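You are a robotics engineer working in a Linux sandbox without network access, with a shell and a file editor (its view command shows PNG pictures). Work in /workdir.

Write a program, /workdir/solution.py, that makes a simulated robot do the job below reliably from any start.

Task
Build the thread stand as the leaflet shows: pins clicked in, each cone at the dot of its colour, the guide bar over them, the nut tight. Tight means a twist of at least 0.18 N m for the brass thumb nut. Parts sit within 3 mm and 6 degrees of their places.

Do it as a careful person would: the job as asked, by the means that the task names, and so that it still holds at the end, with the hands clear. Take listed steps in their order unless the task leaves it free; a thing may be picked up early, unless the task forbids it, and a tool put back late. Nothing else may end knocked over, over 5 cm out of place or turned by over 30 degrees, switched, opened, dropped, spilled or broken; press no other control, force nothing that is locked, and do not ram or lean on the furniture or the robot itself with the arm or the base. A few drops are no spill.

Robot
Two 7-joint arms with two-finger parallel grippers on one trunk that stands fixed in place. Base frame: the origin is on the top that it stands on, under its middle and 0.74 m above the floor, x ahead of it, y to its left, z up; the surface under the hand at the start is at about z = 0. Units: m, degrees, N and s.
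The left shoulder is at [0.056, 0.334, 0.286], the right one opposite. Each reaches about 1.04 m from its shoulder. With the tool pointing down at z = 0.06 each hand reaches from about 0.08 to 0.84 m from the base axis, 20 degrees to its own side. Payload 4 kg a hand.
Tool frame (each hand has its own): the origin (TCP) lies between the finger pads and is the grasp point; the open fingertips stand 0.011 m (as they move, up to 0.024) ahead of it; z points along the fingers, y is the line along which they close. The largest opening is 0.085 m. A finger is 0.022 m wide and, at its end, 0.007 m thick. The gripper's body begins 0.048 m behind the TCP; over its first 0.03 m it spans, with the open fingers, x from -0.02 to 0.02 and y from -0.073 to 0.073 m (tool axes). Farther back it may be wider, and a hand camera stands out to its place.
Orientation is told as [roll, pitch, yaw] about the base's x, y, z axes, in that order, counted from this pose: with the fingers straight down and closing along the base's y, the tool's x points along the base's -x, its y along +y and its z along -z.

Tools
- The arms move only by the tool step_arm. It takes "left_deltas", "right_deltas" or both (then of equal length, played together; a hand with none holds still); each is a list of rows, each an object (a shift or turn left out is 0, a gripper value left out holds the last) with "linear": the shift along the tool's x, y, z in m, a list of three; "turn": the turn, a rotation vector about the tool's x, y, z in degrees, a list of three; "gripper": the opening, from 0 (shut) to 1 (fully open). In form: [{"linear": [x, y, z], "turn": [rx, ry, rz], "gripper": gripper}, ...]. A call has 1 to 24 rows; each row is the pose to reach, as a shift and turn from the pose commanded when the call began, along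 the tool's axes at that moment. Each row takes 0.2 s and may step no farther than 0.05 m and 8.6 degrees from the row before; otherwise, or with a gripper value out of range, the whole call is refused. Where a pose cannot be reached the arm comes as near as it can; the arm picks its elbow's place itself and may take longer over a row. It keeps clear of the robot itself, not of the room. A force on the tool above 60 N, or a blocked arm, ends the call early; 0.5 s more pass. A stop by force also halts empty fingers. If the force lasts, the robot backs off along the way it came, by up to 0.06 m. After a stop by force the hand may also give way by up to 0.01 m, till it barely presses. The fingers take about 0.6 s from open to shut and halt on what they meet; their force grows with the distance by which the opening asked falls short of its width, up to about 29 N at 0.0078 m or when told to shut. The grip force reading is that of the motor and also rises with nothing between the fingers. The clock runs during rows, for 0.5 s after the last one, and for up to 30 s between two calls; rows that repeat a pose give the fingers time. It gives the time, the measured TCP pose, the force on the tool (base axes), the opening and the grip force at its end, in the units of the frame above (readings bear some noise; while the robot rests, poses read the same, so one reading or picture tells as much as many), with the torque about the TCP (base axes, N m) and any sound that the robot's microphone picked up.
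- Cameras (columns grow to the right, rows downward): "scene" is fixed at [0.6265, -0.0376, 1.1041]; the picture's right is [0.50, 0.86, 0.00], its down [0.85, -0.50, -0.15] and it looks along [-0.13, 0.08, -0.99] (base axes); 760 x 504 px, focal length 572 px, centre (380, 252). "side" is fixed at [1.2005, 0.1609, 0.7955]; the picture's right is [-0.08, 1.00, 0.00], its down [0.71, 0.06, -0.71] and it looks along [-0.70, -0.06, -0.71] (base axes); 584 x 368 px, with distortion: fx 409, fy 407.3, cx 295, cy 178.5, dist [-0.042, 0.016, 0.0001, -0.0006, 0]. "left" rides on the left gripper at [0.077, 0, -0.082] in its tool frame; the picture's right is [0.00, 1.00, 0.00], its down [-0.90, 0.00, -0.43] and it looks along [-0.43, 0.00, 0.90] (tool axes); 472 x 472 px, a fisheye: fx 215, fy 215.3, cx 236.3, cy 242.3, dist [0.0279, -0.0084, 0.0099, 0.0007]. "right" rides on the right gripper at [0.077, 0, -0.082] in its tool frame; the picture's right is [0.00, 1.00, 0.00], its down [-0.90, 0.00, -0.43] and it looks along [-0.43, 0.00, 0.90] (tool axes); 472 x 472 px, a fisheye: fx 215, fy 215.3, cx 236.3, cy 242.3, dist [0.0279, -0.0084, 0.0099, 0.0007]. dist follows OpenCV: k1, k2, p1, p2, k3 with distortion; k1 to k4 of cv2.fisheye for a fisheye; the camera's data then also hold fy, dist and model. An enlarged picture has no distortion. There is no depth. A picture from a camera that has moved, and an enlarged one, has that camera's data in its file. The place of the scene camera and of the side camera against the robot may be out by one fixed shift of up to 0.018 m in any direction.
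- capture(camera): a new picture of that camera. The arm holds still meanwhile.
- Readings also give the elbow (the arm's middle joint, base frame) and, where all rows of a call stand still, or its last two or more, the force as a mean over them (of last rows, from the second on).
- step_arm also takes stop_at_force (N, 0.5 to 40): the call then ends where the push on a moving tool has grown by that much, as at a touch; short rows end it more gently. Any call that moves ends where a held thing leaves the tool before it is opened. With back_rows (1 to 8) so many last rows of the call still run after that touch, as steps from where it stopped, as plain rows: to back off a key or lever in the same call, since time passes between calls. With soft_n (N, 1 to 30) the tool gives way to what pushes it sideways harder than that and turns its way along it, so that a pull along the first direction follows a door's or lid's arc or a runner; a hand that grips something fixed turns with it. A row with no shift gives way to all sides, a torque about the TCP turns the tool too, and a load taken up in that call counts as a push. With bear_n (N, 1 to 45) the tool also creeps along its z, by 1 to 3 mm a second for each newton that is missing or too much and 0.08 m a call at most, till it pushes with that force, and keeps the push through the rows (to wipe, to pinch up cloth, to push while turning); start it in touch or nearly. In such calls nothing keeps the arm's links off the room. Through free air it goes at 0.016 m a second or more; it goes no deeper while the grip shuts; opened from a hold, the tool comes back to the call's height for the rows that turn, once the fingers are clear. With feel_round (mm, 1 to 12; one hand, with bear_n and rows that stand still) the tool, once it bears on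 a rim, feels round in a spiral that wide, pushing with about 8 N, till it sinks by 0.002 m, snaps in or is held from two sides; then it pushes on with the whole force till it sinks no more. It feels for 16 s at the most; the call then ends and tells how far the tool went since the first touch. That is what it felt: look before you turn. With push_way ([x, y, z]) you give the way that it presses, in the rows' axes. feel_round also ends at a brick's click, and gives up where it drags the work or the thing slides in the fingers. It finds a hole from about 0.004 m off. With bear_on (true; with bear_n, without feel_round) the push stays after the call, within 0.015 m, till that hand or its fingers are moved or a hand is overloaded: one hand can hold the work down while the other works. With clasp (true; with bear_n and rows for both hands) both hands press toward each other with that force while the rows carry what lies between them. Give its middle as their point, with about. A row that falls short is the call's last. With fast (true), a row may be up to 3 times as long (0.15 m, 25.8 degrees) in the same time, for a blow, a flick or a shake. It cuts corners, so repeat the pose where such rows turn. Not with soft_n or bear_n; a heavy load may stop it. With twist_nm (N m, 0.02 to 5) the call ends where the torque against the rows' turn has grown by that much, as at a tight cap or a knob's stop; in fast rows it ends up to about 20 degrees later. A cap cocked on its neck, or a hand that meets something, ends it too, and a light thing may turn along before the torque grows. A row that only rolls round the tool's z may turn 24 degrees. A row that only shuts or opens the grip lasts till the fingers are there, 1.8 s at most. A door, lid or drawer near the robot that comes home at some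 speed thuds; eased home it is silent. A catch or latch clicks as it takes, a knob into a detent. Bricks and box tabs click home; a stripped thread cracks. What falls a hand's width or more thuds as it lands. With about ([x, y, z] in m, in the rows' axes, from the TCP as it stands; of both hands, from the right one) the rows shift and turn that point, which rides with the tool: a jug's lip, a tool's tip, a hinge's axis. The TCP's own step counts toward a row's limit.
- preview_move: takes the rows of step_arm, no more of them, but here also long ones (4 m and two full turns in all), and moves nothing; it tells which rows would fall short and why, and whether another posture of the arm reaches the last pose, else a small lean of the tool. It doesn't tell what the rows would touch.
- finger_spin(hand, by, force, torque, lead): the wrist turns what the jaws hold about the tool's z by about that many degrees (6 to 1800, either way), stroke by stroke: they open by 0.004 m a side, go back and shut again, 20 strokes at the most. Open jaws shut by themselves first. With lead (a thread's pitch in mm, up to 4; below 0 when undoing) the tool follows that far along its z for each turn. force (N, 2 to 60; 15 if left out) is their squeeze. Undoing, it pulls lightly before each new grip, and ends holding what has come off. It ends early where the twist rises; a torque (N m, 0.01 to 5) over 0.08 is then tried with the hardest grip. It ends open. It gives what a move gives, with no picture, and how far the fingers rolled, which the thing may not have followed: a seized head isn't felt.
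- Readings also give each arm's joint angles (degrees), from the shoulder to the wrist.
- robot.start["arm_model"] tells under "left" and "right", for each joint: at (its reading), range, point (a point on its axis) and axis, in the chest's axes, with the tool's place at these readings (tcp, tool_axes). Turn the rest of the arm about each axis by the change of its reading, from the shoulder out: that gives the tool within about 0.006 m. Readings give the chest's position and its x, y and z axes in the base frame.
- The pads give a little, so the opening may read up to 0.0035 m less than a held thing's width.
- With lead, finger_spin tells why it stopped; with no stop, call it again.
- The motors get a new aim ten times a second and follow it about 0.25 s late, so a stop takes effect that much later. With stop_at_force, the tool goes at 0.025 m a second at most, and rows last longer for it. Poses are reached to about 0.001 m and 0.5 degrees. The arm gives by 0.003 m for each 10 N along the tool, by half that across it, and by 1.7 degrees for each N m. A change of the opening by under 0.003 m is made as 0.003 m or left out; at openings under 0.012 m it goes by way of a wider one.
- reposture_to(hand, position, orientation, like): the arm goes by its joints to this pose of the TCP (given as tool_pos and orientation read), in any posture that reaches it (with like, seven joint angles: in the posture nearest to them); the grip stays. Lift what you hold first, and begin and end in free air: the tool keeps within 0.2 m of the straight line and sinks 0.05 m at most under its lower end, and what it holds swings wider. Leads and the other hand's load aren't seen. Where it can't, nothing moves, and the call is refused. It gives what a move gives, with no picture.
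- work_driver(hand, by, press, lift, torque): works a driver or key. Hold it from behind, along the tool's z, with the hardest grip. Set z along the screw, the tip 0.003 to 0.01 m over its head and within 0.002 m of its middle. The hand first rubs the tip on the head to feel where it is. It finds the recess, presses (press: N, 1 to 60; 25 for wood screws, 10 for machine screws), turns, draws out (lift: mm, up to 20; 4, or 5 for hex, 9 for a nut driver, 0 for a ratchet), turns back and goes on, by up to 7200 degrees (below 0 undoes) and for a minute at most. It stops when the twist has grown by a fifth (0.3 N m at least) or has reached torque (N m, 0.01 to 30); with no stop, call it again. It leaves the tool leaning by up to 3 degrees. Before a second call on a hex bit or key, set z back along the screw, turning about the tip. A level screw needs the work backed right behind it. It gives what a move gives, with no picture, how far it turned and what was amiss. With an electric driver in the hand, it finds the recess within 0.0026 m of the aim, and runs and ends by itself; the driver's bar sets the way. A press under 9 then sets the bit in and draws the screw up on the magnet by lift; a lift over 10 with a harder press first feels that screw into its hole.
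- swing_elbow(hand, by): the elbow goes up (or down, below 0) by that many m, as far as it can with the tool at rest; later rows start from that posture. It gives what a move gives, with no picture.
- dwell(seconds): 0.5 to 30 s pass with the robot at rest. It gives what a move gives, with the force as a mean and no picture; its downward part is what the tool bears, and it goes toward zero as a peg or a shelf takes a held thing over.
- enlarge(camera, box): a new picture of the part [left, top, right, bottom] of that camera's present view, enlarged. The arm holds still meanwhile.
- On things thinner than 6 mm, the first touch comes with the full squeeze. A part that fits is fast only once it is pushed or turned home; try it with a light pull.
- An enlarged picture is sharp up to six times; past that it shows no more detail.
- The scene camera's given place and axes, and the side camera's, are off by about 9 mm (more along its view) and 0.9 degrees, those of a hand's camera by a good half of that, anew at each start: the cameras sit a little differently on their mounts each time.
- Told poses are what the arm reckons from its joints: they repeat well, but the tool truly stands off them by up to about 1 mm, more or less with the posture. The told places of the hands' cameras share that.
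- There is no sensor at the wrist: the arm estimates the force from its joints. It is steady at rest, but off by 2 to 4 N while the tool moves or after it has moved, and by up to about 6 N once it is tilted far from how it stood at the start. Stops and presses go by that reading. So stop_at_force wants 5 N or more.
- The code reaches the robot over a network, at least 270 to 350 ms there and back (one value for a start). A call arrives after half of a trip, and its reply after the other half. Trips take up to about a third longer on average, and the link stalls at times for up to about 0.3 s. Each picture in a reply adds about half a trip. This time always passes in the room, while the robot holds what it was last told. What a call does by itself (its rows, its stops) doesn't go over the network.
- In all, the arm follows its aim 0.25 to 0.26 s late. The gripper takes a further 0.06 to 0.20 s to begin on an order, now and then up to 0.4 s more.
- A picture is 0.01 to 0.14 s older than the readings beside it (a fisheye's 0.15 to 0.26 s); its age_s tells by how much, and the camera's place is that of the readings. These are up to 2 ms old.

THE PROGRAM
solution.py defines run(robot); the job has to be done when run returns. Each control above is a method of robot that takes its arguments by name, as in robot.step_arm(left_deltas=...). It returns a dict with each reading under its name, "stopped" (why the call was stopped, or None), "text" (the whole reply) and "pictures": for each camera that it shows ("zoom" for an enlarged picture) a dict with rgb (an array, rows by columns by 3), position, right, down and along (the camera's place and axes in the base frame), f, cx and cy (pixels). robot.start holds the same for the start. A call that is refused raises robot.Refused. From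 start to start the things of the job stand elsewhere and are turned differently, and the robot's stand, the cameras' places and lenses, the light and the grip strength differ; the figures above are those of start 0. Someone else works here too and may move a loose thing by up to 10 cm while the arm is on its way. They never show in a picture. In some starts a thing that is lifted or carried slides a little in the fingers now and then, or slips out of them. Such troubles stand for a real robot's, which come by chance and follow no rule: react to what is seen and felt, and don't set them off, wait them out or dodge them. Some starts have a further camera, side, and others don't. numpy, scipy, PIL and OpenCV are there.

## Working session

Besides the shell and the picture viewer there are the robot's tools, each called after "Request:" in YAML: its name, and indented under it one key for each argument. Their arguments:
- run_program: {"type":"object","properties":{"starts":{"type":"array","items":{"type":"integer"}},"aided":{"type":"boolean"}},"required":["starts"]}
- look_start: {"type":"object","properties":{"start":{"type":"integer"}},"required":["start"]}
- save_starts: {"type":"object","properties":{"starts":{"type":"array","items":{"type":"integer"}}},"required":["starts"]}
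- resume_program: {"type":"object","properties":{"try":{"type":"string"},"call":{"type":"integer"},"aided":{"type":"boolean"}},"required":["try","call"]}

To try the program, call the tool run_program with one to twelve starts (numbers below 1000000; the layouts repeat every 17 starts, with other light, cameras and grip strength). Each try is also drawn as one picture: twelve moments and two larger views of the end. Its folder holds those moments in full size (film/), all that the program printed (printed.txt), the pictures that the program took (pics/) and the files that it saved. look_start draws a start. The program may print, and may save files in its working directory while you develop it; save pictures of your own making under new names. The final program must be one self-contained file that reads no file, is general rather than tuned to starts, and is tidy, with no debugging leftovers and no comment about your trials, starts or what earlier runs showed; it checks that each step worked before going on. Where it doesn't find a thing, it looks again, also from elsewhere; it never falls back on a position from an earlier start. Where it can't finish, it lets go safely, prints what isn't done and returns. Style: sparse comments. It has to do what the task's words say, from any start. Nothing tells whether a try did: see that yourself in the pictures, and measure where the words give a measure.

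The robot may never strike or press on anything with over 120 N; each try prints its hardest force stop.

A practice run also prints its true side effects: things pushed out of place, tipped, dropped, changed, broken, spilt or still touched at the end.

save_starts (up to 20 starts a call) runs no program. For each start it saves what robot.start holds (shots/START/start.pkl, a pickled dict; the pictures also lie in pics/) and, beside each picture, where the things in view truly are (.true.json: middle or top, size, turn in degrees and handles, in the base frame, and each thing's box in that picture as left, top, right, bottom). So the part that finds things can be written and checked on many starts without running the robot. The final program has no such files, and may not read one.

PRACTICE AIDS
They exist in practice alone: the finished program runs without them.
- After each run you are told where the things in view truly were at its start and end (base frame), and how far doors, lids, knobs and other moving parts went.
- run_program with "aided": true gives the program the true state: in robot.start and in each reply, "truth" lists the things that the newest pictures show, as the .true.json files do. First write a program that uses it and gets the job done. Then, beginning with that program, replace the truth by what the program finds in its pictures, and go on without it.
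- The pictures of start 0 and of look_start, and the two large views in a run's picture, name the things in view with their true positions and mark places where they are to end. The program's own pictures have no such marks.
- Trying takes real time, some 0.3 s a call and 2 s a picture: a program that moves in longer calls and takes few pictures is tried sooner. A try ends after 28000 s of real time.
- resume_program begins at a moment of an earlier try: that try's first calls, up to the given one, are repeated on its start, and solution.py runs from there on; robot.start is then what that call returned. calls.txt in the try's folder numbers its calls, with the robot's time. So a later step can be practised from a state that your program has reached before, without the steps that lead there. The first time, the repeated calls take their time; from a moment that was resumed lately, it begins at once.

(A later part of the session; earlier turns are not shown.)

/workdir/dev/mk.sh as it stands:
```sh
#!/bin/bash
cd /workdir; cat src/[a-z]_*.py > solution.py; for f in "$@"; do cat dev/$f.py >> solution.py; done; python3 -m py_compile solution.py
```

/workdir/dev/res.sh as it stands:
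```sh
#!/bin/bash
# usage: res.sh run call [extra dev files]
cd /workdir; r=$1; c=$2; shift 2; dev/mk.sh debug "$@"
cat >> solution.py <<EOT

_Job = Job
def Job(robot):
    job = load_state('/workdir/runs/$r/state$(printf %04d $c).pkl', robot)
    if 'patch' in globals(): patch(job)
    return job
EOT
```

```bash
cd /workdir && cut -c1-200 runs/035_start44/log.txt | head -60
```

```text
81 189s == mount pin
81 189s   no plan
81 189s -> shove pin
  c 82 step_arm l 10  [0.3597, 0.0584, 0.1074] [0.1, -0.2, 107.3] F [0.3, -1.7, -0.2] Tz 0.07 o 0.0 29 q 48 28 8 111 -6 41 36 
  c 83 step_arm l 20 {'stop_at_force': 7} [0.3596, 0.0581, 0.0275] [0.1, -0.2, 107.3] F [0.3, -2.1, 0.2] Tz 0.01 o 0.0 29 q 47 38 6 114 -8 28 39 
  c 84 step_arm l 24 {'stop_at_force': 10} [0.4276, 0.0799, 0.0273] [0.1, -0.2, 107.3] F [0.5, -0.2, -0.2] Tz 0.05 o 0.0 29 q 38 41 6 106 -7 33 45 
  c 85 step_arm l 20 {'stop_at_force': 10} [0.4846, 0.0966, 0.0278] [0.1, -0.2, 107.3] F [-0.4, -1.6, -0.9] Tz -0.08 o 0.0 29 q 32 44 5 98 -6 38 49 
  c 86 step_arm l 1  [0.4715, 0.0926, 0.0275] [0.0, -0.2, 107.3] F [1.4, -1.0, -0.2] Tz 0.0 o 0.0 29 q 33 44 5 100 -6 37 48 
  c 87 step_arm l 4  [0.4715, 0.0928, 0.1083] [0.0, -0.2, 107.3] F [0.8, -1.9, -1.6] Tz -0.23 o 0.0 29 q 34 35 7 97 -5 48 47 
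87 212s -> seek pin
  c 88 step_arm l 10  [0.5253, 0.1363, 0.3852] [0.0, 21.7, 106.4] F [0.3, -2.9, -0.8] Tz 0.07 o 0.0853 0 q 13 18 3 75 -21 78 66 
89 215s     spot pin  nothing
89 215s     spot pin lying nothing
  c 90 step_arm l 17  [0.5179, 0.1176, 0.3844] [0.2, 21.8, -153.7] F [0.0, -1.7, -0.5] Tz 0.06 o 0.0853 0 q 47 18 16 76 14 76 -61 
91 224s     spot pin  nothing
91 224s     spot pin lying nothing
  c 92 step_arm l 7  [0.5175, 0.1181, 0.4203] [-0.1, 0.2, -154.0] F [0.5, -1.6, -0.5] Tz 0.02 o 0.0853 0 q 32 28 16 49 -7 104 -46 
  c 93 reposture l 0  [0.2896, 0.658, 0.4399] [0.0, -0.2, -125.0] F [0.1, -1.8, -1.0] Tz -0.13 o 0.0853 0 q -52 12 4 68 -1 100 1 
94 235s     spot pin [284.65 347.88   0.  ] tilt 0 dz -0.0 sup 0.65 seen 1.0 
95 235s     spot pin  nothing
96 235s     spot pin [528.58 606.19   0.  ] tilt 0 dz 0.2 sup 0.75 seen 1.0 
97 235s     spot pin [390.18 429.92   0.  ] tilt 0 dz 0.0 sup 0.7 seen 1.0 
98 235s     spot pin  nothing
99 235s     spot pin [430.58 625.52   0.  ] tilt 0 dz 0.0 sup 0.9 seen 1.0 
99 235s     spot pin [472.36 663.61   0.  ] tilt 0 dz 0.0 sup 0.75 seen 1.0 
99 235s     spot pin [390.32 429.84   0.  ] tilt 0 dz 0.1 sup 0.75 seen 1.0 
99 235s     spot pin [419.91 619.39   0.  ] tilt 0 dz -0.1 sup 0.7 seen 1.0 
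100 235s     spot pin  nothing
  c 101 step_arm l 21  [0.4471, 0.1618, 0.3842] [-0.1, 21.8, 105.3] F [-0.6, -1.9, -1.2] Tz 0.0 o 0.0853 0 q -16 8 -30 88 -16 74 65 
102 248s     spot pin  nothing
102 248s     spot pin [343.06  38.01   5.  ] tilt 90 dz -0.0 sup 0.87 seen 1.0 
102 248s   at pin [343.06  38.01   5.  ] -142 tilt 90
102 248s   plan left [38. 25.  0.] hold [  0. -65.   0.] [-23.3    0.    65.36] [272.1  -17.35   5.  ]
  c 103 step_arm l 13  [0.3236, 0.0235, 0.1075] [0.1, 25.0, 38.2] F [0.0, -2.2, 1.3] Tz 0.03 o 0.0317 0 q 5 42 -41 107 2 46 101 
  c 104 swing_elb l 0 {'by': 0.3} [0.3238, 0.0237, 0.1075] [0.0, 25.0, 37.7] F [0.5, -0.9, 0.8] Tz -0.16 o 0.0317 0 q 19 36 -18 107 -18 48 121 ['left hand out of reach, approached as far as the arm ca
  c 105 step_arm l 1  [0.3237, 0.0225, 0.1084] [0.0, 24.9, 38.2] F [-0.1, -0.5, 0.1] Tz -0.09 o 0.0317 0 q 20 35 -16 107 -19 48 122 
106 259s     refind pin [ 1.91 -1.43  0.  ] tilt 90 dz -0.0 sup 0.82 seen 1.0 
  c 107 step_arm l 1  [0.3255, 0.0214, 0.0931] [0.1, 25.0, 38.2] F [0.1, -1.4, 0.3] Tz -0.01 o 0.0317 0 q 20 37 -17 107 -19 46 122 
  c 108 step_arm l 13 {'stop_at_force': 10} [0.3259, 0.0209, 0.0281] [0.1, 25.0, 37.7] F [1.1, -1.1, 0.8] Tz -0.04 o 0.0317 0 q 20 46 -18 108 -19 37 125 
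  c 109 step_arm l 2  [0.326, 0.0208, 0.0282] [0.0, 25.0, 37.7] F [1.2, -1.2, 0.9] Tz -0.03 o 0.0101 40 q 20 46 -18 108 -19 37 125 
  c 110 step_arm l 3  [0.3263, 0.0217, 0.0582] [0.1, 25.0, 37.7] F [0.9, -1.6, -1.6] Tz -0.27 o 0.0101 40 q 20 42 -18 108 -18 41 123 
111 268s     gauge fit pin [-0.25  0.65 -0.35] [-0.28  0.37 -0.8 ] sup 0.66 seen 0.6
111 268s     gauge best_of pin [0.34 0.81 2.83] [-2.08  2.67 -0.59] sup 0.66 seen 0.6
  c 112 step_arm l 5  [0.3258, 0.0218, 0.1764] [0.1, 25.0, 37.7] F [1.4, -1.4, 0.5] Tz -0.21 o 0.0097 39 q 19 29 -18 102 -18 59 117 
  c 113 step_arm l 5  [0.3253, 0.0216, 0.3256] [0.1, 25.0, 37.7] F [-0.2, -0.4, -0.7] Tz -0.03 o 0.0097 40 q 20 19 -17 86 -19 83 110 
  c 114 step_arm l 5  [0.3341, 0.0561, 0.3293] [-0.4, 11.1, 71.0] F [0.8, -2.0, -0.3] Tz -0.1 o 0.0097 40 q 26 8 -12 95 -9 73 73 
  c 115 step_arm l 5  [0.3432, 0.0916, 0.3299] [-0.3, -3.9, 104.7] F [0.8, -2.5, -1.4] Tz -0.15 o 0.0097 40 q 34 11 -10 90 4 82 31 
  c 116 step_arm l 5  [0.3524, 0.1272, 0.3294] [-0.3, -18.4, 138.9] F [1.8, -2.0, -0.2] Tz -0.21 o 0.0097 40 q 34 20 -3 80 3 98 4 
  c 117 step_arm l 5  [0.3611, 0.1635, 0.3299] [-0.4, -33.2, 173.4] F [1.4, -2.0, -0.3] Tz -0.18 o 0.0097 40 q 25 28 6 74 -10 110 -13 
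  c 118 step_arm l 5  [0.3696, 0.1981, 0.3306] [-1.0, -47.5, -151.9] F [-0.2, -1.8, -0.1] Tz -0.28 o 0.0097 39 q 11 31 13 79 -26 114 -26 
  c 119 step_arm l 5  [0.3796, 0.2346, 0.3303] [-1.0, -62.4, -117.8] F [-1.3, -1.6, -0.5] Tz -0.07 o 0.0097 40 q -6 31 18 94 -43 112 -30 
  c 120 step_arm l 5  [0.3803, 0.2419, 0.2115] [-2.1, -65.3, -109.6] F [-0.3, -0.3, 0.2] Tz 0.25 o 0.0097 40 q -10 42 18 104 -46 98 -17 
  c 121 step_arm l 5  [0.3799, 0.2421, 0.1237] [-1.8, -65.5, -110.0] F [-0.8, 0.0, -1.1] Tz 0.26 o 0.0097 40 q -12 53 16 104 -48 91 -9 
  c 122 swing_elb l 0 {'by': 0.3} [0.381, 0.2421, 0.1245] [-1.8, -65.4, -110.1] F [-1.3, -0.3, -1.2] Tz 0.21 o 0.0097 40 q -18 53 7 104 -44 86 -14 ['left hand out of reach, approached as far as the ar
  c 123 step_arm l 1  [0.3809, 0.242, 0.1245] [-1.8, -65.4, -110.0] F [-1.4, -0.3, -1.3] Tz 0.22 o 0.0097 40 q -18 53 7 104 -44 86 -14 
124 291s     gauge fit pin [-0.07  0.22 -0.37] [-0.22  0.26 -0.  ] sup 0.65 seen 0.57
124 291s     gauge best_of pin [-2.59 -6.47 -1.52] [-11.3    4.3    0.16] sup 0.66 seen 0.58
125 291s     fit_base fit base [-0.83 -0.51  0.84] [-0.   -0.    0.12] sup 0.87 seen 0.92
  c 126 step_arm l 2  [0.4007, 0.2319, 0.1139] [-1.7, -65.4, -110.2] F [-0.2, -0.5, -1.6] Tz -0.01 o 0.0097 39 q -16 55 6 101 -46 86 -16 
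  c 127 step_arm l 5 {'stop_at_force': 10} [0.4008, 0.2325, 0.0927] [-2.3, -65.0, -109.6] F [-0.1, -1.2, -1.3] Tz 0.05 o 0.0097 40 q -16 57 6 100 -46 84 -14 
```

```bash
cd /workdir && dev/res.sh 033_start44 77; grep -c . runs/033_start44/calls.txt; sed -n 75,82p runs/033_start44/calls.txt | cut -c1-150; sed -n 70,78p runs/032_start44/calls.txt | cut -c1-150; dev/mk.sh debug
```

```text
103
75 173.9 s step_arm
76 175.4 s step_arm
77 181.8 s step_arm
78 185.6 s step_arm
79 186.0 s enlarge
80 192.8 s step_arm
81 197.7 s step_arm
82 200.1 s step_arm
70 166.1 s enlarge
71 166.8 s enlarge
72 168.1 s step_arm
73 171.6 s step_arm
74 172.0 s enlarge
75 173.9 s step_arm
76 175.4 s step_arm
77 181.8 s step_arm
78 183.3 s step_arm
```

Request:
run_program:
  starts: [45,46,47,48,49,50,51,52,53,54,55,56]

```text
start 45: the program ran to its end; ended at 999 s after 389 calls; force stops 0; side effects: none; picture: runs/036_start45/film.png
truly, at the start (base frame, m): thread stand base middle [0.362, 0.141, 0.024], turned 41.0 degrees; cone holder middle [0.268, 0.24, 0.025], turned -13.0 degrees; red thread cone middle [0.564, 0.49, 0.053], turned -37.0 degrees; cone holder middle [0.489, 0.066, 0.025], turned 178.0 degrees; yellow thread cone middle [0.462, 0.419, 0.053], turned 4.0 degrees; cone holder middle [0.684, 0.402, 0.025], turned 114.0 degrees; blue thread cone middle [0.558, 0.214, 0.053], turned 13.0 degrees; square mast middle [0.302, -0.089, 0.127], turned 33.0 degrees; thread guide bar middle [0.116, -0.041, 0.019], turned 45.0 degrees; spool pin middle [0.178, -0.169, 0.051], turned 33.0 degrees; spool pin middle [0.218, -0.144, 0.051], turned 33.0 degrees; spool pin middle [0.257, -0.118, 0.051], turned 33.0 degrees; brass thumb nut middle [0.396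, 0.013, 0.008], turned -126.0 degrees; black thread cone middle [0.541, 0.35, 0.053], turned 45.0 degrees; thread stand leaflet middle [0.32, 0.548, 0.133], turned 47.0 degrees; pin block middle [0.241, -0.128, 0.013], turned 33.0 degrees
truly, at the end (base frame, m): thread stand base middle [0.362, 0.141, 0.024], turned 41.0 degrees; cone holder middle [0.316, 0.075, 0.045], turned -51.0 degrees; red thread cone middle [0.316, 0.075, 0.078], turned -176.0 degrees; cone holder middle [0.375, 0.127, 0.045], turned 140.0 degrees; yellow thread cone middle [0.375, 0.126, 0.078], turned 145.0 degrees; cone holder middle [0.434, 0.178, 0.045], turned -4.0 degrees; blue thread cone middle [0.433, 0.178, 0.078], turned 14.0 degrees; square mast middle [0.332, 0.175, 0.143], turned 131.0 degrees; thread guide bar middle [0.352, 0.152, 0.25], turned 41.0 degrees; spool pin middle [0.316, 0.075, 0.051], turned 141.0 degrees; spool pin middle [0.375, 0.126, 0.051], turned -179.0 degrees; spool pin middle [0.433, 0.178, 0.051], turned 83.0 degrees; brass thumb nut middle [0.332, 0.175, 0.262], turned 1.0 degrees; thread stand leaflet middle [0.32, 0.548, 0.133], turned 47.0 degrees

start 46: the program ran to its end; ended at 902 s after 352 calls; force stops 0; side effects: none; picture: runs/036_start46/film.png
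truly, at the start (base frame, m): thread stand base middle [0.399, 0.164, 0.024], turned 52.0 degrees; cone holder middle [0.564, 0.107, 0.025], turned -21.0 degrees; red thread cone middle [0.743, 0.487, 0.053], turned -156.0 degrees; cone holder middle [0.275, 0.307, 0.025], turned -48.0 degrees; yellow thread cone middle [0.459, 0.412, 0.053], turned -69.0 degrees; cone holder middle [0.682, 0.28, 0.025], turned -18.0 degrees; blue thread cone middle [0.631, 0.162, 0.053], turned 129.0 degrees; square mast middle [0.339, -0.098, 0.127], turned 34.0 degrees; thread guide bar middle [0.164, 0.059, 0.019], turned 47.0 degrees; spool pin middle [0.217, -0.18, 0.051], turned 34.0 degrees; spool pin middle [0.256, -0.154, 0.051], turned 34.0 degrees; spool pin middle [0.295, -0.127, 0.051], turned 34.0 degrees; brass thumb nut middle [0.516, 0.016, 0.008], turned 66.0 degrees; black thread cone middle [0.612, 0.35, 0.053], turned 45.0 degrees; thread stand leaflet middle [0.319, 0.564, 0.133], turned 45.0 degrees; pin block middle [0.279, -0.138, 0.013], turned 34.0 degrees
truly, at the end (base frame, m): thread stand base middle [0.399, 0.164, 0.024], turned 52.0 degrees; cone holder middle [0.414, 0.153, 0.045], turned -70.0 degrees; red thread cone middle [0.367, 0.091, 0.078], turned -65.0 degrees; cone holder middle [0.367, 0.091, 0.045], turned -136.0 degrees; yellow thread cone middle [0.415, 0.152, 0.078], turned -38.0 degrees; cone holder middle [0.463, 0.214, 0.045], turned -27.0 degrees; blue thread cone middle [0.463, 0.213, 0.078], turned 141.0 degrees; square mast middle [0.363, 0.193, 0.143], turned 140.0 degrees; thread guide bar middle [0.387, 0.174, 0.25], turned 51.0 degrees; spool pin middle [0.366, 0.091, 0.051], turned -88.0 degrees; spool pin middle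 [0.414, 0.153, 0.051], turned -68.0 degrees; spool pin middle [0.463, 0.214, 0.051], turned 169.0 degrees; brass thumb nut middle [0.363, 0.193, 0.262], turned 160.0 degrees; thread stand leaflet middle [0.319, 0.564, 0.133], turned 45.0 degrees

start 47: the program ran to its end; ended at 918 s after 356 calls; force stops 0; side effects: none; picture: runs/036_start47/film.png
truly, at the start (base frame, m): thread stand base middle [0.411, 0.148, 0.024], turned 45.0 degrees; cone holder middle [0.274, 0.221, 0.025], turned -65.0 degrees; red thread cone middle [0.708, 0.53, 0.053], turned -59.0 degrees; cone holder middle [0.698, 0.409, 0.025], turned 146.0 degrees; yellow thread cone middle [0.488, 0.361, 0.053], turned -73.0 degrees; cone holder middle [0.682, 0.255, 0.025], turned -42.0 degrees; blue thread cone middle [0.56, 0.281, 0.053], turned -62.0 degrees; square mast middle [0.307, -0.067, 0.127], turned 61.0 degrees; thread guide bar middle [0.133, 0.125, 0.019], turned 13.0 degrees; spool pin middle [0.236, -0.195, 0.051], turned 61.0 degrees; spool pin middle [0.259, -0.154, 0.051], turned 61.0 degrees; spool pin middle [0.282, -0.113, 0.051], turned 61.0 degrees; brass thumb nut middle [0.519, 0.08, 0.008], turned -27.0 degrees; black thread cone middle [0.612, 0.35, 0.053], turned 45.0 degrees; thread stand leaflet middle [0.355, 0.541, 0.133], turned 50.0 degrees; pin block middle [0.273, -0.13, 0.013], turned 61.0 degrees
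truly, at the end (base frame, m): thread stand base middle [0.411, 0.148, 0.024], turned 45.0 degrees; cone holder middle [0.37, 0.079, 0.045], turned 59.0 degrees; red thread cone middle [0.37, 0.079, 0.078], turned 46.0 degrees; cone holder middle [0.48, 0.189, 0.045], turned 151.0 degrees; yellow thread cone middle [0.425, 0.134, 0.078], turned 72.0 degrees; cone holder middle [0.425, 0.134, 0.045], turned -156.0 degrees; blue thread cone middle [0.479, 0.189, 0.078], turned -57.0 degrees; square mast middle [0.378, 0.18, 0.143], turned 133.0 degrees; thread guide bar middle [0.399, 0.158, 0.25], turned 43.0 degrees; spool pin middle [0.369, 0.079, 0.051], turned 165.0 degrees; spool pin middle [0.424, 0.134, 0.051], turned -75.0 degrees; spool pin middle [0.479, 0.189, 0.051], turned 25.0 degrees; brass thumb nut middle [0.378, 0.18, 0.262], turned 80.0 degrees; thread stand leaflet middle [0.355, 0.541, 0.133], turned 50.0 degrees

start 48: the program ran to its end; ended at 838 s after 338 calls; force stops 0; side effects: none; picture: runs/036_start48/film.png
truly, at the start (base frame, m): thread stand base middle [0.335, 0.125, 0.024], turned -36.0 degrees; cone holder middle [0.369, 0.274, 0.025], turned 138.0 degrees; red thread cone middle [0.664, 0.448, 0.053], turned -11.0 degrees; cone holder middle [0.729, 0.261, 0.025], turned 141.0 degrees; yellow thread cone middle [0.529, 0.398, 0.053], turned 16.0 degrees; cone holder middle [0.784, 0.383, 0.025], turned 155.0 degrees; blue thread cone middle [0.52, 0.279, 0.053], turned 48.0 degrees; square mast middle [0.328, -0.068, 0.127], turned 60.0 degrees; thread guide bar middle [0.184, -0.042, 0.019], turned 43.0 degrees; spool pin middle [0.253, -0.195, 0.051], turned 60.0 degrees; spool pin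 middle [0.277, -0.154, 0.051], turned 60.0 degrees; spool pin middle [0.301, -0.114, 0.051], turned 60.0 degrees; brass thumb nut middle [0.449, -0.052, 0.008], turned 43.0 degrees; black thread cone middle [0.612, 0.35, 0.053], turned 45.0 degrees; pin block middle [0.291, -0.13, 0.013], turned 60.0 degrees; wooden rest middle [0.19, -0.047, 0.007], turned 43.0 degrees
truly, at the end (base frame, m): thread stand base middle [0.335, 0.125, 0.024], turned -36.0 degrees; cone holder middle [0.261, 0.155, 0.045], turned 103.0 degrees; red thread cone middle [0.261, 0.155, 0.078], turned 172.0 degrees; cone holder middle [0.324, 0.109, 0.045], turned -10.0 degrees; yellow thread cone middle [0.324, 0.109, 0.078], turned 40.0 degrees; cone holder middle [0.387, 0.063, 0.045], turned 0.0 degrees; blue thread cone middle [0.387, 0.063, 0.078], turned 12.0 degrees; square mast middle [0.362, 0.161, 0.143], turned 53.0 degrees; thread guide bar middle [0.343, 0.137, 0.25], turned -38.0 degrees; spool pin middle [0.261, 0.155, 0.051], turned -157.0 degrees; spool pin middle [0.324, 0.109, 0.051], turned -96.0 degrees; spool pin middle [0.387, 0.064, 0.051], turned 83.0 degrees; brass thumb nut middle [0.361, 0.16, 0.263], turned 37.0 degrees; thread stand leaflet middle [0.339, 0.568, 0.133], turned 38.0 degrees

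start 49: the program ran to its end; ended at 499 s after 192 calls; force stops 0; side effects: none; picture: runs/036_start49/film.png
truly, at the start (base frame, m): thread stand base middle [0.384, 0.2, 0.024], turned -72.0 degrees; cone holder middle [0.465, 0.008, 0.025], turned 119.0 degrees; red thread cone middle [0.724, 0.428, 0.053], turned -23.0 degrees; cone holder middle [0.788, 0.328, 0.025], turned -106.0 degrees; yellow thread cone middle [0.439, 0.384, 0.053], turned 171.0 degrees; cone holder middle [0.609, 0.463, 0.025], turned -40.0 degrees; blue thread cone middle [0.581, 0.239, 0.053], turned 21.0 degrees; square mast middle [0.381, -0.069, 0.127], turned 55.0 degrees; thread guide bar middle [0.191, -0.032, 0.019], turned 65.0 degrees; spool pin middle [0.296, -0.188, 0.051], turned 55.0 degrees; spool pin middle [0.323, -0.15, 0.051], turned 55.0 degrees; spool pin middle [0.351, -0.112, 0.051], turned 55.0 degrees; brass thumb nut middle [0.566, 0.072, 0.008], turned 141.0 degrees; pin block middle [0.34, -0.127, 0.013], turned 55.0 degrees; black thread cone middle [0.612, 0.35, 0.053], turned 45.0 degrees; thread stand leaflet middle [0.287, 0.509, 0.133], turned 40.0 degrees
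truly, at the end (base frame, m): thread stand base middle [0.384, 0.2, 0.024], turned -72.0 degrees; cone holder middle [0.465, 0.008, 0.025], turned 119.0 degrees; red thread cone middle [0.724, 0.428, 0.053], turned -23.0 degrees; cone holder middle [0.788, 0.328, 0.025], turned -106.0 degrees; yellow thread cone middle [0.439, 0.384, 0.053], turned 171.0 degrees; cone holder middle [0.609, 0.463, 0.025], turned -40.0 degrees; blue thread cone middle [0.581, 0.239, 0.053], turned 21.0 degrees; square mast middle [0.381, -0.068, 0.127], turned 55.0 degrees; thread guide bar middle [0.191, -0.032, 0.019], turned 65.0 degrees; spool pin middle [0.343, 0.268, 0.051], turned 167.0 degrees; spool pin middle [0.323, -0.15, 0.051], turned 55.0 degrees; spool pin middle [0.351, -0.112, 0.051], turned 55.0 degrees; brass thumb nut middle [0.566, 0.072, 0.008], turned 141.0 degrees; thread stand leaflet middle [0.287, 0.509, 0.133], turned 40.0 degrees
Trouble with the pin: the pin is not in its seat.
Trouble with the pin: the pin is not in its seat.
Trouble with the pin: the pin is not in its seat.
Trouble with the pin: the pin is not between the fingers.
Trouble with the pin: the pin is nowhere to be seen.
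Trouble with the pin: the pin is not between the fingers.
Trouble with the pin: the pin is not between the fingers.
Trouble with the pin: the pin is not between the fingers.
Not finished: the pin could not be fitted.
Not done: pin, pin, pin, cone holder, cone holder, cone holder, red cone, yellow cone, blue cone, mast, guide bar, nut

start 50: the program ran to its end; ended at 537 s after 212 calls; force stops 0; side effects: none; picture: runs/036_start50/film.png
truly, at the start (base frame, m): thread stand base middle [0.519, 0.063, 0.024], turned 132.0 degrees; cone holder middle [0.748, 0.2, 0.025], turned -109.0 degrees; red thread cone middle [0.597, 0.427, 0.053], turned -180.0 degrees; cone holder middle [0.786, 0.361, 0.025], turned -128.0 degrees; yellow thread cone middle [0.554, 0.34, 0.053], turned -49.0 degrees; cone holder middle [0.428, 0.317, 0.025], turned -174.0 degrees; blue thread cone middle [0.612, 0.244, 0.053], turned -138.0 degrees; square mast middle [0.377, -0.101, 0.127], turned 32.0 degrees; thread guide bar middle [0.237, 0.053, 0.019], turned 38.0 degrees; spool pin middle [0.252, -0.178, 0.051], turned 32.0 degrees; spool pin middle [0.292, -0.154, 0.051], turned 32.0 degrees; spool pin middle [0.332, -0.129, 0.051], turned 32.0 degrees; brass thumb nut middle [0.489, -0.063, 0.008], turned 98.0 degrees; pin block middle [0.316, -0.139, 0.013], turned 32.0 degrees; thread stand leaflet middle [0.387, 0.535, 0.133], turned 53.0 degrees; wooden rest middle [0.242, 0.047, 0.007], turned 38.0 degrees
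truly, at the end (base frame, m): thread stand base middle [0.519, 0.063, 0.024], turned 132.0 degrees; cone holder middle [0.638, 0.154, 0.018], turned -102.0 degrees; red thread cone middle [0.597, 0.427, 0.053], turned -180.0 degrees; cone holder middle [0.786, 0.361, 0.025], turned -128.0 degrees; yellow thread cone middle [0.554, 0.34, 0.053], turned -49.0 degrees; cone holder middle [0.586, 0.018, 0.045], turned -87.0 degrees; blue thread cone middle [0.612, 0.244, 0.053], turned -138.0 degrees; square mast middle [0.377, -0.101, 0.127], turned 31.0 degrees; thread guide bar middle [0.237, 0.053, 0.019], turned 38.0 degrees; spool pin middle [0.586, 0.018, 0.051], turned -129.0 degrees; spool pin middle [0.534, 0.076, 0.051], turned -89.0 degrees; spool pin middle [0.482, 0.134, 0.051], turned -113.0 degrees; brass thumb nut middle [0.489, -0.063, 0.008], turned 98.0 degrees; thread stand leaflet middle [0.387, 0.535, 0.133], turned 53.0 degrees
Trouble with the cone holder: the cone holder slipped out of the fingers.
Trouble with the cone holder: the cone holder slipped out of the fingers.
Trouble with the cone holder: the right arm has no clear route.
Trouble with the cone holder: the right arm has no clear route.
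Trouble with the cone holder: the right arm has no clear route.
Trouble with the cone holder: the right arm has no clear route.
Trouble with the cone holder: the right arm has no clear route.
Trouble with the cone holder: the right arm has no clear route.
Not finished: the cone holder could not be fitted.
Not done: cone holder, cone holder, red cone, yellow cone, blue cone, mast, guide bar, nut

start 51: the program ran to its end; ended at 950 s after 354 calls; force stops 0; side effects: none; picture: runs/036_start51/film.png
truly, at the start (base frame, m): thread stand base middle [0.371, 0.191, 0.024], turned 160.0 degrees; cone holder middle [0.467, -0.033, 0.025], turned -41.0 degrees; red thread cone middle [0.694, 0.425, 0.053], turned 64.0 degrees; cone holder middle [0.687, 0.234, 0.025], turned 174.0 degrees; yellow thread cone middle [0.424, 0.378, 0.053], turned 50.0 degrees; cone holder middle [0.791, 0.291, 0.025], turned 64.0 degrees; blue thread cone middle [0.536, 0.278, 0.053], turned 39.0 degrees; square mast middle [0.363, -0.12, 0.127], turned 40.0 degrees; thread guide bar middle [0.224, -0.007, 0.019], turned 55.0 degrees; spool pin middle [0.25, -0.215, 0.051], turned 40.0 degrees; spool pin middle [0.286, -0.185, 0.051], turned 40.0 degrees; spool pin middle [0.322, -0.154, 0.051], turned 40.0 degrees; brass thumb nut middle [0.414, -0.073, 0.008], turned -39.0 degrees; thread stand leaflet middle [0.345, 0.538, 0.133], turned 42.0 degrees; black thread cone middle [0.612, 0.35, 0.053], turned 45.0 degrees; pin block middle [0.308, -0.167, 0.013], turned 40.0 degrees
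truly, at the end (base frame, m): thread stand base middle [0.371, 0.191, 0.024], turned 160.0 degrees; cone holder middle [0.451, 0.182, 0.045], turned -85.0 degrees; red thread cone middle [0.452, 0.181, 0.078], turned 41.0 degrees; cone holder middle [0.305, 0.235, 0.045], turned -166.0 degrees; yellow thread cone middle [0.378, 0.208, 0.078], turned 71.0 degrees; cone holder middle [0.378, 0.209, 0.045], turned 144.0 degrees; blue thread cone middle [0.306, 0.235, 0.078], turned 141.0 degrees; square mast middle [0.356, 0.148, 0.143], turned -111.0 degrees; thread guide bar middle [0.367, 0.176, 0.25], turned 158.0 degrees; spool pin middle [0.451, 0.182, 0.051], turned 105.0 degrees; spool pin middle [0.378, 0.209, 0.051], turned -60.0 degrees; spool pin middle [0.304, 0.235, 0.051], turned 141.0 degrees; brass thumb nut middle [0.356, 0.148, 0.262], turned -175.0 degrees; thread stand leaflet middle [0.345, 0.538, 0.133], turned 42.0 degrees
Trouble with the blue cone: the blue cone slipped out of the fingers.

start 52: the program ran to its end; ended at 903 s after 353 calls; force stops 0; side effects: none; picture: runs/036_start52/film.png
truly, at the start (base frame, m): thread stand base middle [0.389, 0.134, 0.024], turned 84.0 degrees; cone holder middle [0.463, 0.331, 0.025], turned 140.0 degrees; red thread cone middle [0.74, 0.349, 0.053], turned 170.0 degrees; cone holder middle [0.637, 0.154, 0.025], turned -40.0 degrees; yellow thread cone middle [0.518, 0.406, 0.053], turned 102.0 degrees; cone holder middle [0.766, 0.234, 0.025], turned -13.0 degrees; blue thread cone middle [0.552, 0.233, 0.053], turned 32.0 degrees; square mast middle [0.377, -0.115, 0.127], turned 49.0 degrees; thread guide bar middle [0.228, -0.069, 0.019], turned 63.0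 degrees; spool pin middle [0.281, -0.226, 0.051], turned 49.0 degrees; spool pin middle [0.311, -0.191, 0.051], turned 49.0 degrees; spool pin middle [0.342, -0.155, 0.051], turned 49.0 degrees; brass thumb nut middle [0.45, -0.043, 0.008], turned 149.0 degrees; pin block middle [0.33, -0.169, 0.013], turned 49.0 degrees; wooden rest middle [0.235, -0.073, 0.007], turned 63.0 degrees; thread stand leaflet middle [0.391, 0.544, 0.133], turned 49.0 degrees
truly, at the end (base frame, m): thread stand base middle [0.389, 0.134, 0.024], turned 84.0 degrees; cone holder middle [0.399, 0.054, 0.045], turned 103.0 degrees; red thread cone middle [0.4, 0.055, 0.078], turned -68.0 degrees; cone holder middle [0.407, 0.132, 0.045], turned -71.0 degrees; yellow thread cone middle [0.408, 0.132, 0.078], turned 146.0 degrees; cone holder middle [0.415, 0.209, 0.045], turned -150.0 degrees; blue thread cone middle [0.416, 0.209, 0.078], turned 96.0 degrees; square mast middle [0.344, 0.138, 0.143], turned 174.0 degrees; thread guide bar middle [0.375, 0.135, 0.25], turned 83.0 degrees; spool pin middle [0.399, 0.054, 0.051], turned -109.0 degrees; spool pin middle [0.407, 0.132, 0.051], turned -127.0 degrees; spool pin middle [0.415, 0.21, 0.051], turned 145.0 degrees; brass thumb nut middle [0.345, 0.138, 0.263], turned -57.0 degrees; thread stand leaflet middle [0.391, 0.544, 0.133], turned 49.0 degrees
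Trouble with the guide bar: the guide bar jammed.

start 53: the program ran to its end; ended at 877 s after 354 calls; force stops 0; side effects: none; picture: runs/036_start53/film.png
truly, at the start (base frame, m): thread stand base middle [0.325, 0.105, 0.024], turned 54.0 degrees; cone holder middle [0.618, 0.068, 0.025], turned 175.0 degrees; red thread cone middle [0.747, 0.415, 0.053], turned -89.0 degrees; cone holder middle [0.841, 0.362, 0.025], turned 17.0 degrees; yellow thread cone middle [0.499, 0.266, 0.053], turned -73.0 degrees; cone holder middle [0.673, 0.221, 0.025], turned 99.0 degrees; blue thread cone middle [0.54, 0.011, 0.053], turned 141.0 degrees; square mast middle [0.418, -0.099, 0.127], turned 33.0 degrees; thread guide bar middle [0.129, -0.071, 0.019], turned 46.0 degrees; spool pin middle [0.295, -0.179, 0.051], turned 33.0 degrees; spool pin middle [0.334, -0.154, 0.051], turned 33.0 degrees; spool pin middle [0.374, -0.128, 0.051], turned 33.0 degrees; brass thumb nut middle [0.488, -0.041, 0.008], turned 140.0 degrees; pin block middle [0.358, -0.139, 0.013], turned 33.0 degrees; black thread cone middle [0.612, 0.279, 0.053], turned 45.0 degrees; thread stand leaflet middle [0.364, 0.5, 0.133], turned 42.0 degrees
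truly, at the end (base frame, m): thread stand base middle [0.325, 0.105, 0.024], turned 54.0 degrees; cone holder middle [0.295, 0.03, 0.045], turned 29.0 degrees; red thread cone middle [0.295, 0.03, 0.078], turned -15.0 degrees; cone holder middle [0.386, 0.157, 0.045], turned -105.0 degrees; yellow thread cone middle [0.34, 0.093, 0.078], turned -38.0 degrees; cone holder middle [0.34, 0.093, 0.045], turned 93.0 degrees; blue thread cone middle [0.386, 0.157, 0.078], turned -164.0 degrees; square mast middle [0.288, 0.131, 0.143], turned 144.0 degrees; thread guide bar middle [0.312, 0.114, 0.25], turned 54.0 degrees; spool pin middle [0.295, 0.03, 0.051], turned -145.0 degrees; spool pin middle [0.34, 0.094, 0.051], turned 94.0 degrees; spool pin middle [0.386, 0.157, 0.051], turned 138.0 degrees; brass thumb nut middle [0.288, 0.131, 0.262], turned -77.0 degrees; thread stand leaflet middle [0.364, 0.5, 0.133], turned 42.0 degrees
Trouble with the pin: the pin slipped out of the fingers.

start 54: the program ran to its end; ended at 824 s after 320 calls; force stops 0; side effects: none; picture: runs/036_start54/film.png
truly, at the start (base frame, m): thread stand base middle [0.402, 0.132, 0.024], turned -108.0 degrees; cone holder middle [0.558, 0.017, 0.025], turned 90.0 degrees; red thread cone middle [0.65, 0.493, 0.053], turned -15.0 degrees; cone holder middle [0.491, 0.476, 0.025], turned 52.0 degrees; yellow thread cone middle [0.419, 0.39, 0.053], turned -100.0 degrees; cone holder middle [0.759, 0.406, 0.025], turned 77.0 degrees; blue thread cone middle [0.539, 0.3, 0.053], turned 125.0 degrees; square mast middle [0.319, -0.063, 0.127], turned 61.0 degrees; thread guide bar middle [0.137, -0.038, 0.019], turned 54.0 degrees; spool pin middle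 [0.248, -0.192, 0.051], turned 61.0 degrees; spool pin middle [0.271, -0.151, 0.051], turned 61.0 degrees; spool pin middle [0.294, -0.11, 0.051], turned 61.0 degrees; brass thumb nut middle [0.439, -0.047, 0.008], turned -108.0 degrees; thread stand leaflet middle [0.292, 0.5, 0.133], turned 45.0 degrees; black thread cone middle [0.612, 0.35, 0.053], turned 45.0 degrees; pin block middle [0.284, -0.126, 0.013], turned 61.0 degrees
truly, at the end (base frame, m): thread stand base middle [0.402, 0.132, 0.024], turned -108.0 degrees; cone holder middle [0.407, 0.212, 0.045], turned 100.0 degrees; red thread cone middle [0.408, 0.212, 0.078], turned 98.0 degrees; cone holder middle [0.384, 0.138, 0.045], turned 123.0 degrees; yellow thread cone middle [0.385, 0.137, 0.078], turned -144.0 degrees; cone holder middle [0.36, 0.064, 0.045], turned 170.0 degrees; blue thread cone middle [0.36, 0.064, 0.078], turned -23.0 degrees; square mast middle [0.444, 0.119, 0.143], turned -108.0 degrees; thread guide bar middle [0.415, 0.129, 0.25], turned -109.0 degrees; spool pin middle [0.407, 0.212, 0.051], turned 132.0 degrees; spool pin middle [0.384, 0.138, 0.051], turned 39.0 degrees; spool pin middle [0.36, 0.064, 0.051], turned 153.0 degrees; brass thumb nut middle [0.443, 0.119, 0.263], turned -162.0 degrees; thread stand leaflet middle [0.293, 0.5, 0.133], turned 46.0 degrees

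start 55: the program ran to its end; ended at 854 s after 330 calls; force stops 0; side effects: none; picture: runs/036_start55/film.png
truly, at the start (base frame, m): thread stand base middle [0.342, 0.156, 0.024], turned 164.0 degrees; cone holder middle [0.683, 0.293, 0.025], turned 162.0 degrees; red thread cone middle [0.757, 0.418, 0.053], turned 63.0 degrees; cone holder middle [0.729, 0.215, 0.025], turned 37.0 degrees; yellow thread cone middle [0.496, 0.428, 0.053], turned -68.0 degrees; cone holder middle [0.609, 0.459, 0.025], turned 171.0 degrees; blue thread cone middle [0.578, 0.183, 0.053], turned -15.0 degrees; square mast middle [0.379, -0.077, 0.127], turned 48.0 degrees; thread guide bar middle [0.195, -0.04, 0.019], turned 32.0 degrees; spool pin middle [0.28, -0.186, 0.051], turned 48.0 degrees; spool pin middle [0.312, -0.151, 0.051], turned 48.0 degrees; spool pin middle [0.343, -0.116, 0.051], turned 48.0 degrees; brass thumb nut middle [0.556, 0.076, 0.008], turned 129.0 degrees; black thread cone middle [0.612, 0.35, 0.053], turned 45.0 degrees; pin block middle [0.33, -0.13, 0.013], turned 48.0 degrees; thread stand leaflet middle [0.423, 0.589, 0.133], turned 49.0 degrees
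truly, at the end (base frame, m): thread stand base middle [0.342, 0.156, 0.024], turned 164.0 degrees; cone holder middle [0.272, 0.196, 0.045], turned 113.0 degrees; red thread cone middle [0.422, 0.153, 0.078], turned 147.0 degrees; cone holder middle [0.348, 0.174, 0.045], turned 120.0 degrees; yellow thread cone middle [0.348, 0.175, 0.078], turned 176.0 degrees; cone holder middle [0.423, 0.152, 0.045], turned 35.0 degrees; blue thread cone middle [0.272, 0.195, 0.078], turned 149.0 degrees; square mast middle [0.33, 0.112, 0.143], turned -107.0 degrees; thread guide bar middle [0.339, 0.141, 0.25], turned 162.0 degrees; spool pin middle [0.422, 0.152, 0.051], turned 44.0 degrees; spool pin middle [0.347, 0.174, 0.051], turned -55.0 degrees; spool pin middle [0.272, 0.195, 0.051], turned 144.0 degrees; brass thumb nut middle [0.33, 0.112, 0.263], turned -18.0 degrees; thread stand leaflet middle [0.423, 0.589, 0.133], turned 49.0 degrees

start 56: the program ran to its end; ended at 428 s after 182 calls; force stops 0; side effects: none; picture: runs/036_start56/film.png
truly, at the start (base frame, m): thread stand base middle [0.352, 0.125, 0.024], turned 179.0 degrees; cone holder middle [0.641, 0.151, 0.025], turned -83.0 degrees; red thread cone middle [0.687, 0.362, 0.053], turned 43.0 degrees; cone holder middle [0.84, 0.355, 0.025], turned -76.0 degrees; yellow thread cone middle [0.503, 0.402, 0.053], turned -136.0 degrees; cone holder middle [0.582, 0.039, 0.025], turned -109.0 degrees; blue thread cone middle [0.495, 0.269, 0.053], turned 24.0 degrees; square mast middle [0.438, -0.101, 0.127], turned 41.0 degrees; thread guide bar middle [0.107, -0.056, 0.019], turned 47.0 degrees; spool pin middle [0.327, -0.197, 0.051], turned 41.0 degrees;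 spool pin middle [0.363, -0.166, 0.051], turned 41.0 degrees; spool pin middle [0.398, -0.135, 0.051], turned 41.0 degrees; brass thumb nut middle [0.469, -0.038, 0.008], turned -81.0 degrees; black thread cone middle [0.612, 0.279, 0.053], turned 45.0 degrees; pin block middle [0.384, -0.148, 0.013], turned 41.0 degrees; thread stand leaflet middle [0.308, 0.478, 0.133], turned 45.0 degrees
truly, at the end (base frame, m): thread stand base middle [0.352, 0.125, 0.024], turned 179.0 degrees; cone holder middle [0.641, 0.151, 0.025], turned -83.0 degrees; red thread cone middle [0.687, 0.362, 0.053], turned 43.0 degrees; cone holder middle [0.84, 0.355, 0.025], turned -76.0 degrees; yellow thread cone middle [0.503, 0.402, 0.053], turned -136.0 degrees; cone holder middle [0.582, 0.039, 0.025], turned -109.0 degrees; blue thread cone middle [0.495, 0.269, 0.053], turned 24.0 degrees; square mast middle [0.438, -0.101, 0.127], turned 41.0 degrees; thread guide bar middle [0.107, -0.056, 0.019], turned 47.0 degrees; spool pin middle [0.431, 0.142, 0.051], turned 123.0 degrees; spool pin middle [0.363, -0.166, 0.051], turned 41.0 degrees; spool pin middle [0.398, -0.135, 0.051], turned 41.0 degrees; brass thumb nut middle [0.469, -0.038, 0.008], turned -81.0 degrees; thread stand leaflet middle [0.312, 0.476, 0.133], turned 46.0 degrees
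Trouble with the pin: the pin is not in its seat.
Trouble with the pin: the pin is not in its seat.
Trouble with the pin: the pin is not in its seat.
Trouble with the pin: the pin is not in its seat.
Trouble with the pin: the pin is not in its seat.
Trouble with the pin: the pin is not in its seat.
Trouble with the pin: the pin is not in its seat.
Trouble with the pin: the pin is not in its seat.
Not finished: the pin could not be fitted.
Not done: pin, pin, pin, cone holder, cone holder, cone holder, red cone, yellow cone, blue cone, mast, guide bar, nut
```

```bash
cd /workdir && grep -v "^  c " runs/036_start56/log.txt | cut -c1-170 | sed -n '/calibrated/,$p' | head -60; echo; grep -v "^  c " runs/036_start49/log.txt | cut -c1-170 | sed -n '/calibrated/,$p' | head -70
```

```text
26 99s   calibrated [ 2.36 -0.65 -4.49] [0.66 0.18 0.3 ] [351.55 143.47   0.58] 179.042 {('red', 'yellow', 'blue')}
26 99s == mount pin
26 99s   plan left [40.  0.  0.] hold [0. 0. 0.] [ 0.  0. 68.] [ 324.09 -198.31    6.  ]
30 108s     refind pin block [2.34 1.77 0.  ] tilt 0 dz 0.1 sup 0.88 seen 0.61 
31 108s     sight best_of pin [0.07 0.19 0.03] [0.15 0.07 0.  ] sup 0.97 seen 0.67
34 114s     fetch fit pin [0.45 0.19 0.22] [-0.03  0.03  0.  ] sup 0.87 seen 0.68
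38 124s     gauge fit pin [0.04 0.19 0.  ] [-0.17 -0.41 -0.  ] sup 0.44 seen 0.79
38 124s     gauge best_of pin [  0.13   0.21 -25.78] [0.21 0.02 0.  ] sup 0.83 seen 0.79
38 124s   SLID 25.799
39 124s     fit_base fit base [-0.19  0.49 -0.02] [0.   0.   0.12] sup 0.93 seen 0.95
41 128s     gauge fit pin [ 0.11 -0.08  0.08] [ 0.01 -0.04 -0.  ] sup 0.92 seen 0.77
41 128s     gauge best_of pin [ 0.11 -0.08  0.08] [ 0.01 -0.04 -0.  ] sup 0.92 seen 0.77
42 128s     fit_base fit base [0.19 0.01 0.11] [ 0.    0.   -0.01] sup 0.92 seen 0.95
47 138s   entered [ 1.21 -1.37  3.17] 0.1 F [-1.2  0.2 10.2]
48 138s     fit_base fit base [0.52 0.22 0.25] [0.   0.   0.08] sup 0.95 seen 0.63
53 146s     seen_in_seat best_of pin [-0.1  -0.11 -6.58] [ 0.04  0.24 -0.  ] sup 0.76 seen 0.67
53 146s   UNSEEN
55 150s     fit_base fit base [-0.06 -0.06  0.2 ] [ 0.    0.   -0.09] sup 0.98 seen 0.83
56 150s     seen_in_seat best_of pin [-0.01  0.   -0.  ] [-0.01 -0.02  0.  ] sup 0.02 seen 0.65
56 150s   UNSEEN
58 157s     fit_base fit base [-0.23  0.41 -0.2 ] [0.   0.   0.05] sup 0.98 seen 0.83
59 157s     seen_in_seat best_of pin [ 0.04  0.03 -3.04] [-0.14  0.17 -0.  ] sup 0.08 seen 0.65
59 157s   UNSEEN
59 157s !! TROUBLE in inspect the pin is not in its seat
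59 157s -> recover pin
61 162s -> seek pin 
64 167s     finds best_of pin [-0.09 -0.18 -0.  ] [ 1.84  0.84 -0.  ] sup 0.8 seen 1.0
64 167s     finds best_of pin [0. 0. 0.] [0. 0. 0.] sup 0.0 seen 0.0
64 167s     spot pin [430.47 139.37  20.  ] tilt 0 dz 0.2 sup 0.85 seen 1.0 
64 167s     spot pin [430.54 139.18  20.  ] tilt 0 dz 0.2 sup 0.8 seen 1.0 
64 167s     spot pin lying nothing
64 167s   at pin [429.24 143.11   6.68] 179 tilt 0
65 167s     seen_in_seat best_of pin [ 0.04  0.01 -6.  ] [-0.02  0.08  0.  ] sup 0.03 seen 0.65
65 167s   UNSEEN
69 179s     fit_base fit base [ 0.23 -0.38 -0.1 ] [ 0.    0.   -0.01] sup 0.98 seen 0.83
70 179s     seen_in_seat best_of pin [ 0.01  0.01 -5.94] [-0.04  0.06 -0.  ] sup 0.04 seen 0.65
70 179s   UNSEEN
74 190s     fit_base fit base [-0.25  0.2   0.03] [0.   0.   0.04] sup 0.98 seen 0.83
75 190s     seen_in_seat best_of pin [-0.   -0.01 -3.  ] [ 0.02 -0.   -0.  ] sup 0.04 seen 0.65
75 190s   UNSEEN
75 190s !! TROUBLE in inspect the pin is not in its seat
75 190s -> recover pin
77 194s -> seek pin 
81 202s     finds best_of pin [-0.09 -0.05  0.  ] [ 1.81  0.84 -0.  ] sup 0.85 seen 1.0
81 202s     finds best_of pin [0. 0. 0.] [0. 0. 0.] sup 0.0 seen 0.0
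81 202s     spot pin [430.68 139.36  20.  ] tilt 0 dz 0.2 sup 0.75 seen 1.0 
81 202s     spot pin [430.66 139.39  20.  ] tilt 0 dz 0.1 sup 0.75 seen 1.0 
81 202s     spot pin lying nothing
81 202s   at pin [429.22 142.97   6.61] 179 tilt 0
82 202s     seen_in_seat best_of pin [-0.03 -0.01 -3.02] [ 0.03 -0.11  0.  ] sup 0.03 seen 0.65
82 202s   UNSEEN
86 215s     fit_base fit base [ 0.14 -0.24  0.29] [ 0.    0.   -0.09] sup 0.98 seen 0.83
87 215s     seen_in_seat best_of pin [-0.04 -0.01 -0.14] [ 0.06 -0.17  0.  ] sup 0.04 seen 0.65
87 215s   UNSEEN
91 225s     fit_base fit base [ 0.11  0.45 -0.02] [0.   0.   0.04] sup 0.98 seen 0.83
92 225s     seen_in_seat best_of pin [ 0.01 -0.02 -3.03] [-0.    0.07 -0.  ] sup 0.04 seen 0.65
92 225s   UNSEEN
92 225s !! TROUBLE in inspect the pin is not in its seat
92 225s -> recover pin
94 230s -> seek pin 

27 94s   calibrated [ 0.96  2.59 -1.64] [-0.1  -0.19 -0.44] [365.81 195.48   0.42] -72.342 {('red', 'yellow', 'blue')}
27 94s == mount pin
27 94s   plan left [54.  0.  0.] hold [0. 0. 0.] [ 0.  0. 68.] [ 294.26 -184.97    6.  ]
31 104s     refind pin block [ 3.02 -2.44  0.  ] tilt 0 dz -0.2 sup 0.94 seen 0.64 
32 104s     sight best_of pin [-0.06  0.26 -0.02] [0.14 0.12 0.  ] sup 0.97 seen 0.67
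35 110s     fetch fit pin [0.65 0.01 0.12] [-0.02 -0.05 -0.  ] sup 0.89 seen 0.68
40 122s     gauge fit pin [ 0.51  0.39 -0.15] [-0.36 -0.1   0.  ] sup 0.8 seen 0.78
40 122s     gauge best_of pin [ 0.51  0.39 -0.15] [-0.36 -0.1   0.  ] sup 0.8 seen 0.78
41 122s     fit_base fit base [-0.64  0.08  0.23] [-0.    0.   -0.01] sup 1.0 seen 0.96
46 132s   entered [ 0.48 -0.29  1.41] 0.1 F [ 0.4  0.6 -4.2]
47 132s     fit_base fit base [ 0.1  -0.13  0.06] [-0.    0.   -0.03] sup 1.0 seen 0.76
52 139s     seen_in_seat best_of pin [ 0.05 -0.09 -6.07] [0.25 0.17 0.  ] sup 0.77 seen 0.67
52 139s   UNSEEN
54 144s     fit_base fit base [ 0.18 -0.46 -0.24] [-0.   -0.    0.01] sup 0.84 seen 0.82
55 144s     seen_in_seat best_of pin [ 0.02 -0.04 -6.06] [0.15 0.02 0.  ] sup 0.14 seen 0.65
55 144s   UNSEEN
60 158s     fit_base fit base [-0.16 -0.39 -0.22] [-0.    0.    0.05] sup 0.84 seen 0.83
61 158s     seen_in_seat best_of pin [ 0.03 -0.01 -2.98] [0.04 0.17 0.  ] sup 0.13 seen 0.65
61 158s   UNSEEN
61 158s !! TROUBLE in inspect the pin is not in its seat
61 158s -> recover pin
63 162s -> seek pin 
67 173s     finds best_of pin [-0.09 -0.14 -0.  ] [ 0.34  1.95 -0.  ] sup 0.75 seen 1.0
67 173s     finds best_of pin [0. 0. 0.] [0. 0. 0.] sup 0.0 seen 0.0
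67 173s     spot pin [344.9  267.34  20.  ] tilt 0 dz 0.1 sup 0.65 seen 1.0 
67 173s     spot pin [234.56 348.26   5.  ] tilt 90 dz -0.0 sup 0.67 seen 1.0 
67 173s   at pin [341.45 269.02   6.19] -72 tilt 0
68 173s     seen_in_seat best_of pin [-0.02 -0.03 -6.06] [ 0.11 -0.09 -0.  ] sup 0.13 seen 0.65
68 173s   UNSEEN
72 185s     fit_base fit base [ 0.19 -0.27  0.46] [-0.   0.  -0.1] sup 0.84 seen 0.82
73 185s     seen_in_seat best_of pin [ 0.04 -0.03 -3.02] [0.11 0.12 0.  ] sup 0.13 seen 0.65
73 185s   UNSEEN
78 197s     fit_base fit base [-0.2   0.65 -0.45] [-0.    0.    0.09] sup 0.85 seen 0.83
79 197s     seen_in_seat best_of pin [ 0.02  0.01 -6.08] [-0.06  0.05 -0.  ] sup 0.12 seen 0.65
79 197s   UNSEEN
79 197s !! TROUBLE in inspect the pin is not in its seat
79 197s -> recover pin
81 202s -> seek pin 
85 212s     finds best_of pin [-0.01 -0.09 -0.  ] [ 0.75  2.1  -0.  ] sup 0.75 seen 1.0
85 212s     finds best_of pin [0. 0. 0.] [0. 0. 0.] sup 0.0 seen 0.0
85 212s     spot pin [344.95 267.95  20.  ] tilt 0 dz 0.2 sup 0.8 seen 1.0 
85 212s     spot pin [235.07 348.16   5.  ] tilt 90 dz -0.0 sup 0.66 seen 1.0 
85 212s   at pin [341.46 269.41   6.2 ] -72 tilt 0
86 212s     seen_in_seat best_of pin [ 0.   -0.07 -3.2 ] [0.27 0.03 0.  ] sup 0.11 seen 0.65
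86 212s   UNSEEN
90 224s     fit_base fit base [ 0.6  -0.21  0.42] [-0.    0.   -0.04] sup 0.84 seen 0.82
91 224s     seen_in_seat best_of pin [ 0.02 -0.01 -3.03] [0.06 0.01 0.  ] sup 0.08 seen 0.65
91 224s   UNSEEN
96 236s     fit_base fit base [-0.72  0.23 -0.48] [-0.    0.    0.06] sup 0.85 seen 0.83
97 236s     seen_in_seat best_of pin [ 0.02  0.03 -6.01] [-0.14  0.07 -0.  ] sup 0.08 seen 0.65
97 236s   UNSEEN
97 236s !! TROUBLE in inspect the pin is not in its seat
97 236s -> recover pin
99 240s -> seek pin 
103 251s     finds best_of pin [-0.16  0.01  0.01] [ 0.59  2.49 -0.  ] sup 0.7 seen 1.0
103 251s     finds best_of pin [0. 0. 0.] [0. 0. 0.] sup 0.0 seen 0.0
103 251s     spot pin [345.38 267.9   20.  ] tilt 0 dz 0.2 sup 0.8 seen 1.0 
103 251s     spot pin [234.13 347.08   5.  ] tilt 90 dz -0.0 sup 0.68 seen 1.0 
103 251s     spot pin [183.16 305.24   5.  ] tilt 90 dz -0.0 sup 0.62 seen 1.0 
103 251s   at pin [345.38 267.9   20.  ] 0 tilt 0
103 251s   plan left [-200.  -25.    0.] hold [-200.  -25.    0.] [ 0.  0. 68.] [345.38 267.9   20.  ]
107 264s     refind pin [11.91 -3.97  0.  ] tilt 0 dz 0.1 sup 0.8 seen 1.0 
110 269s     fetch fit pin [ 0.25  0.6  -0.  ] [-0.13  0.05 -0.  ] sup 0.2 seen 0.81
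110 269s !! TROUBLE in fetch the pin is not between the fingers
110 269s -> recover pin
112 273s   plan left [-160.  -25.    0.] hold [-160.  -25.    0.] [ 0.  0. 68.] [357.28 263.93  20.  ]
116 280s     refind pin  nothing
116 280s -> seek pin
120 287s     spot pin  nothing
120 287s     spot pin [222.51 338.     5.  ] tilt 90 dz -0.0 sup 0.64 seen 1.0 
```

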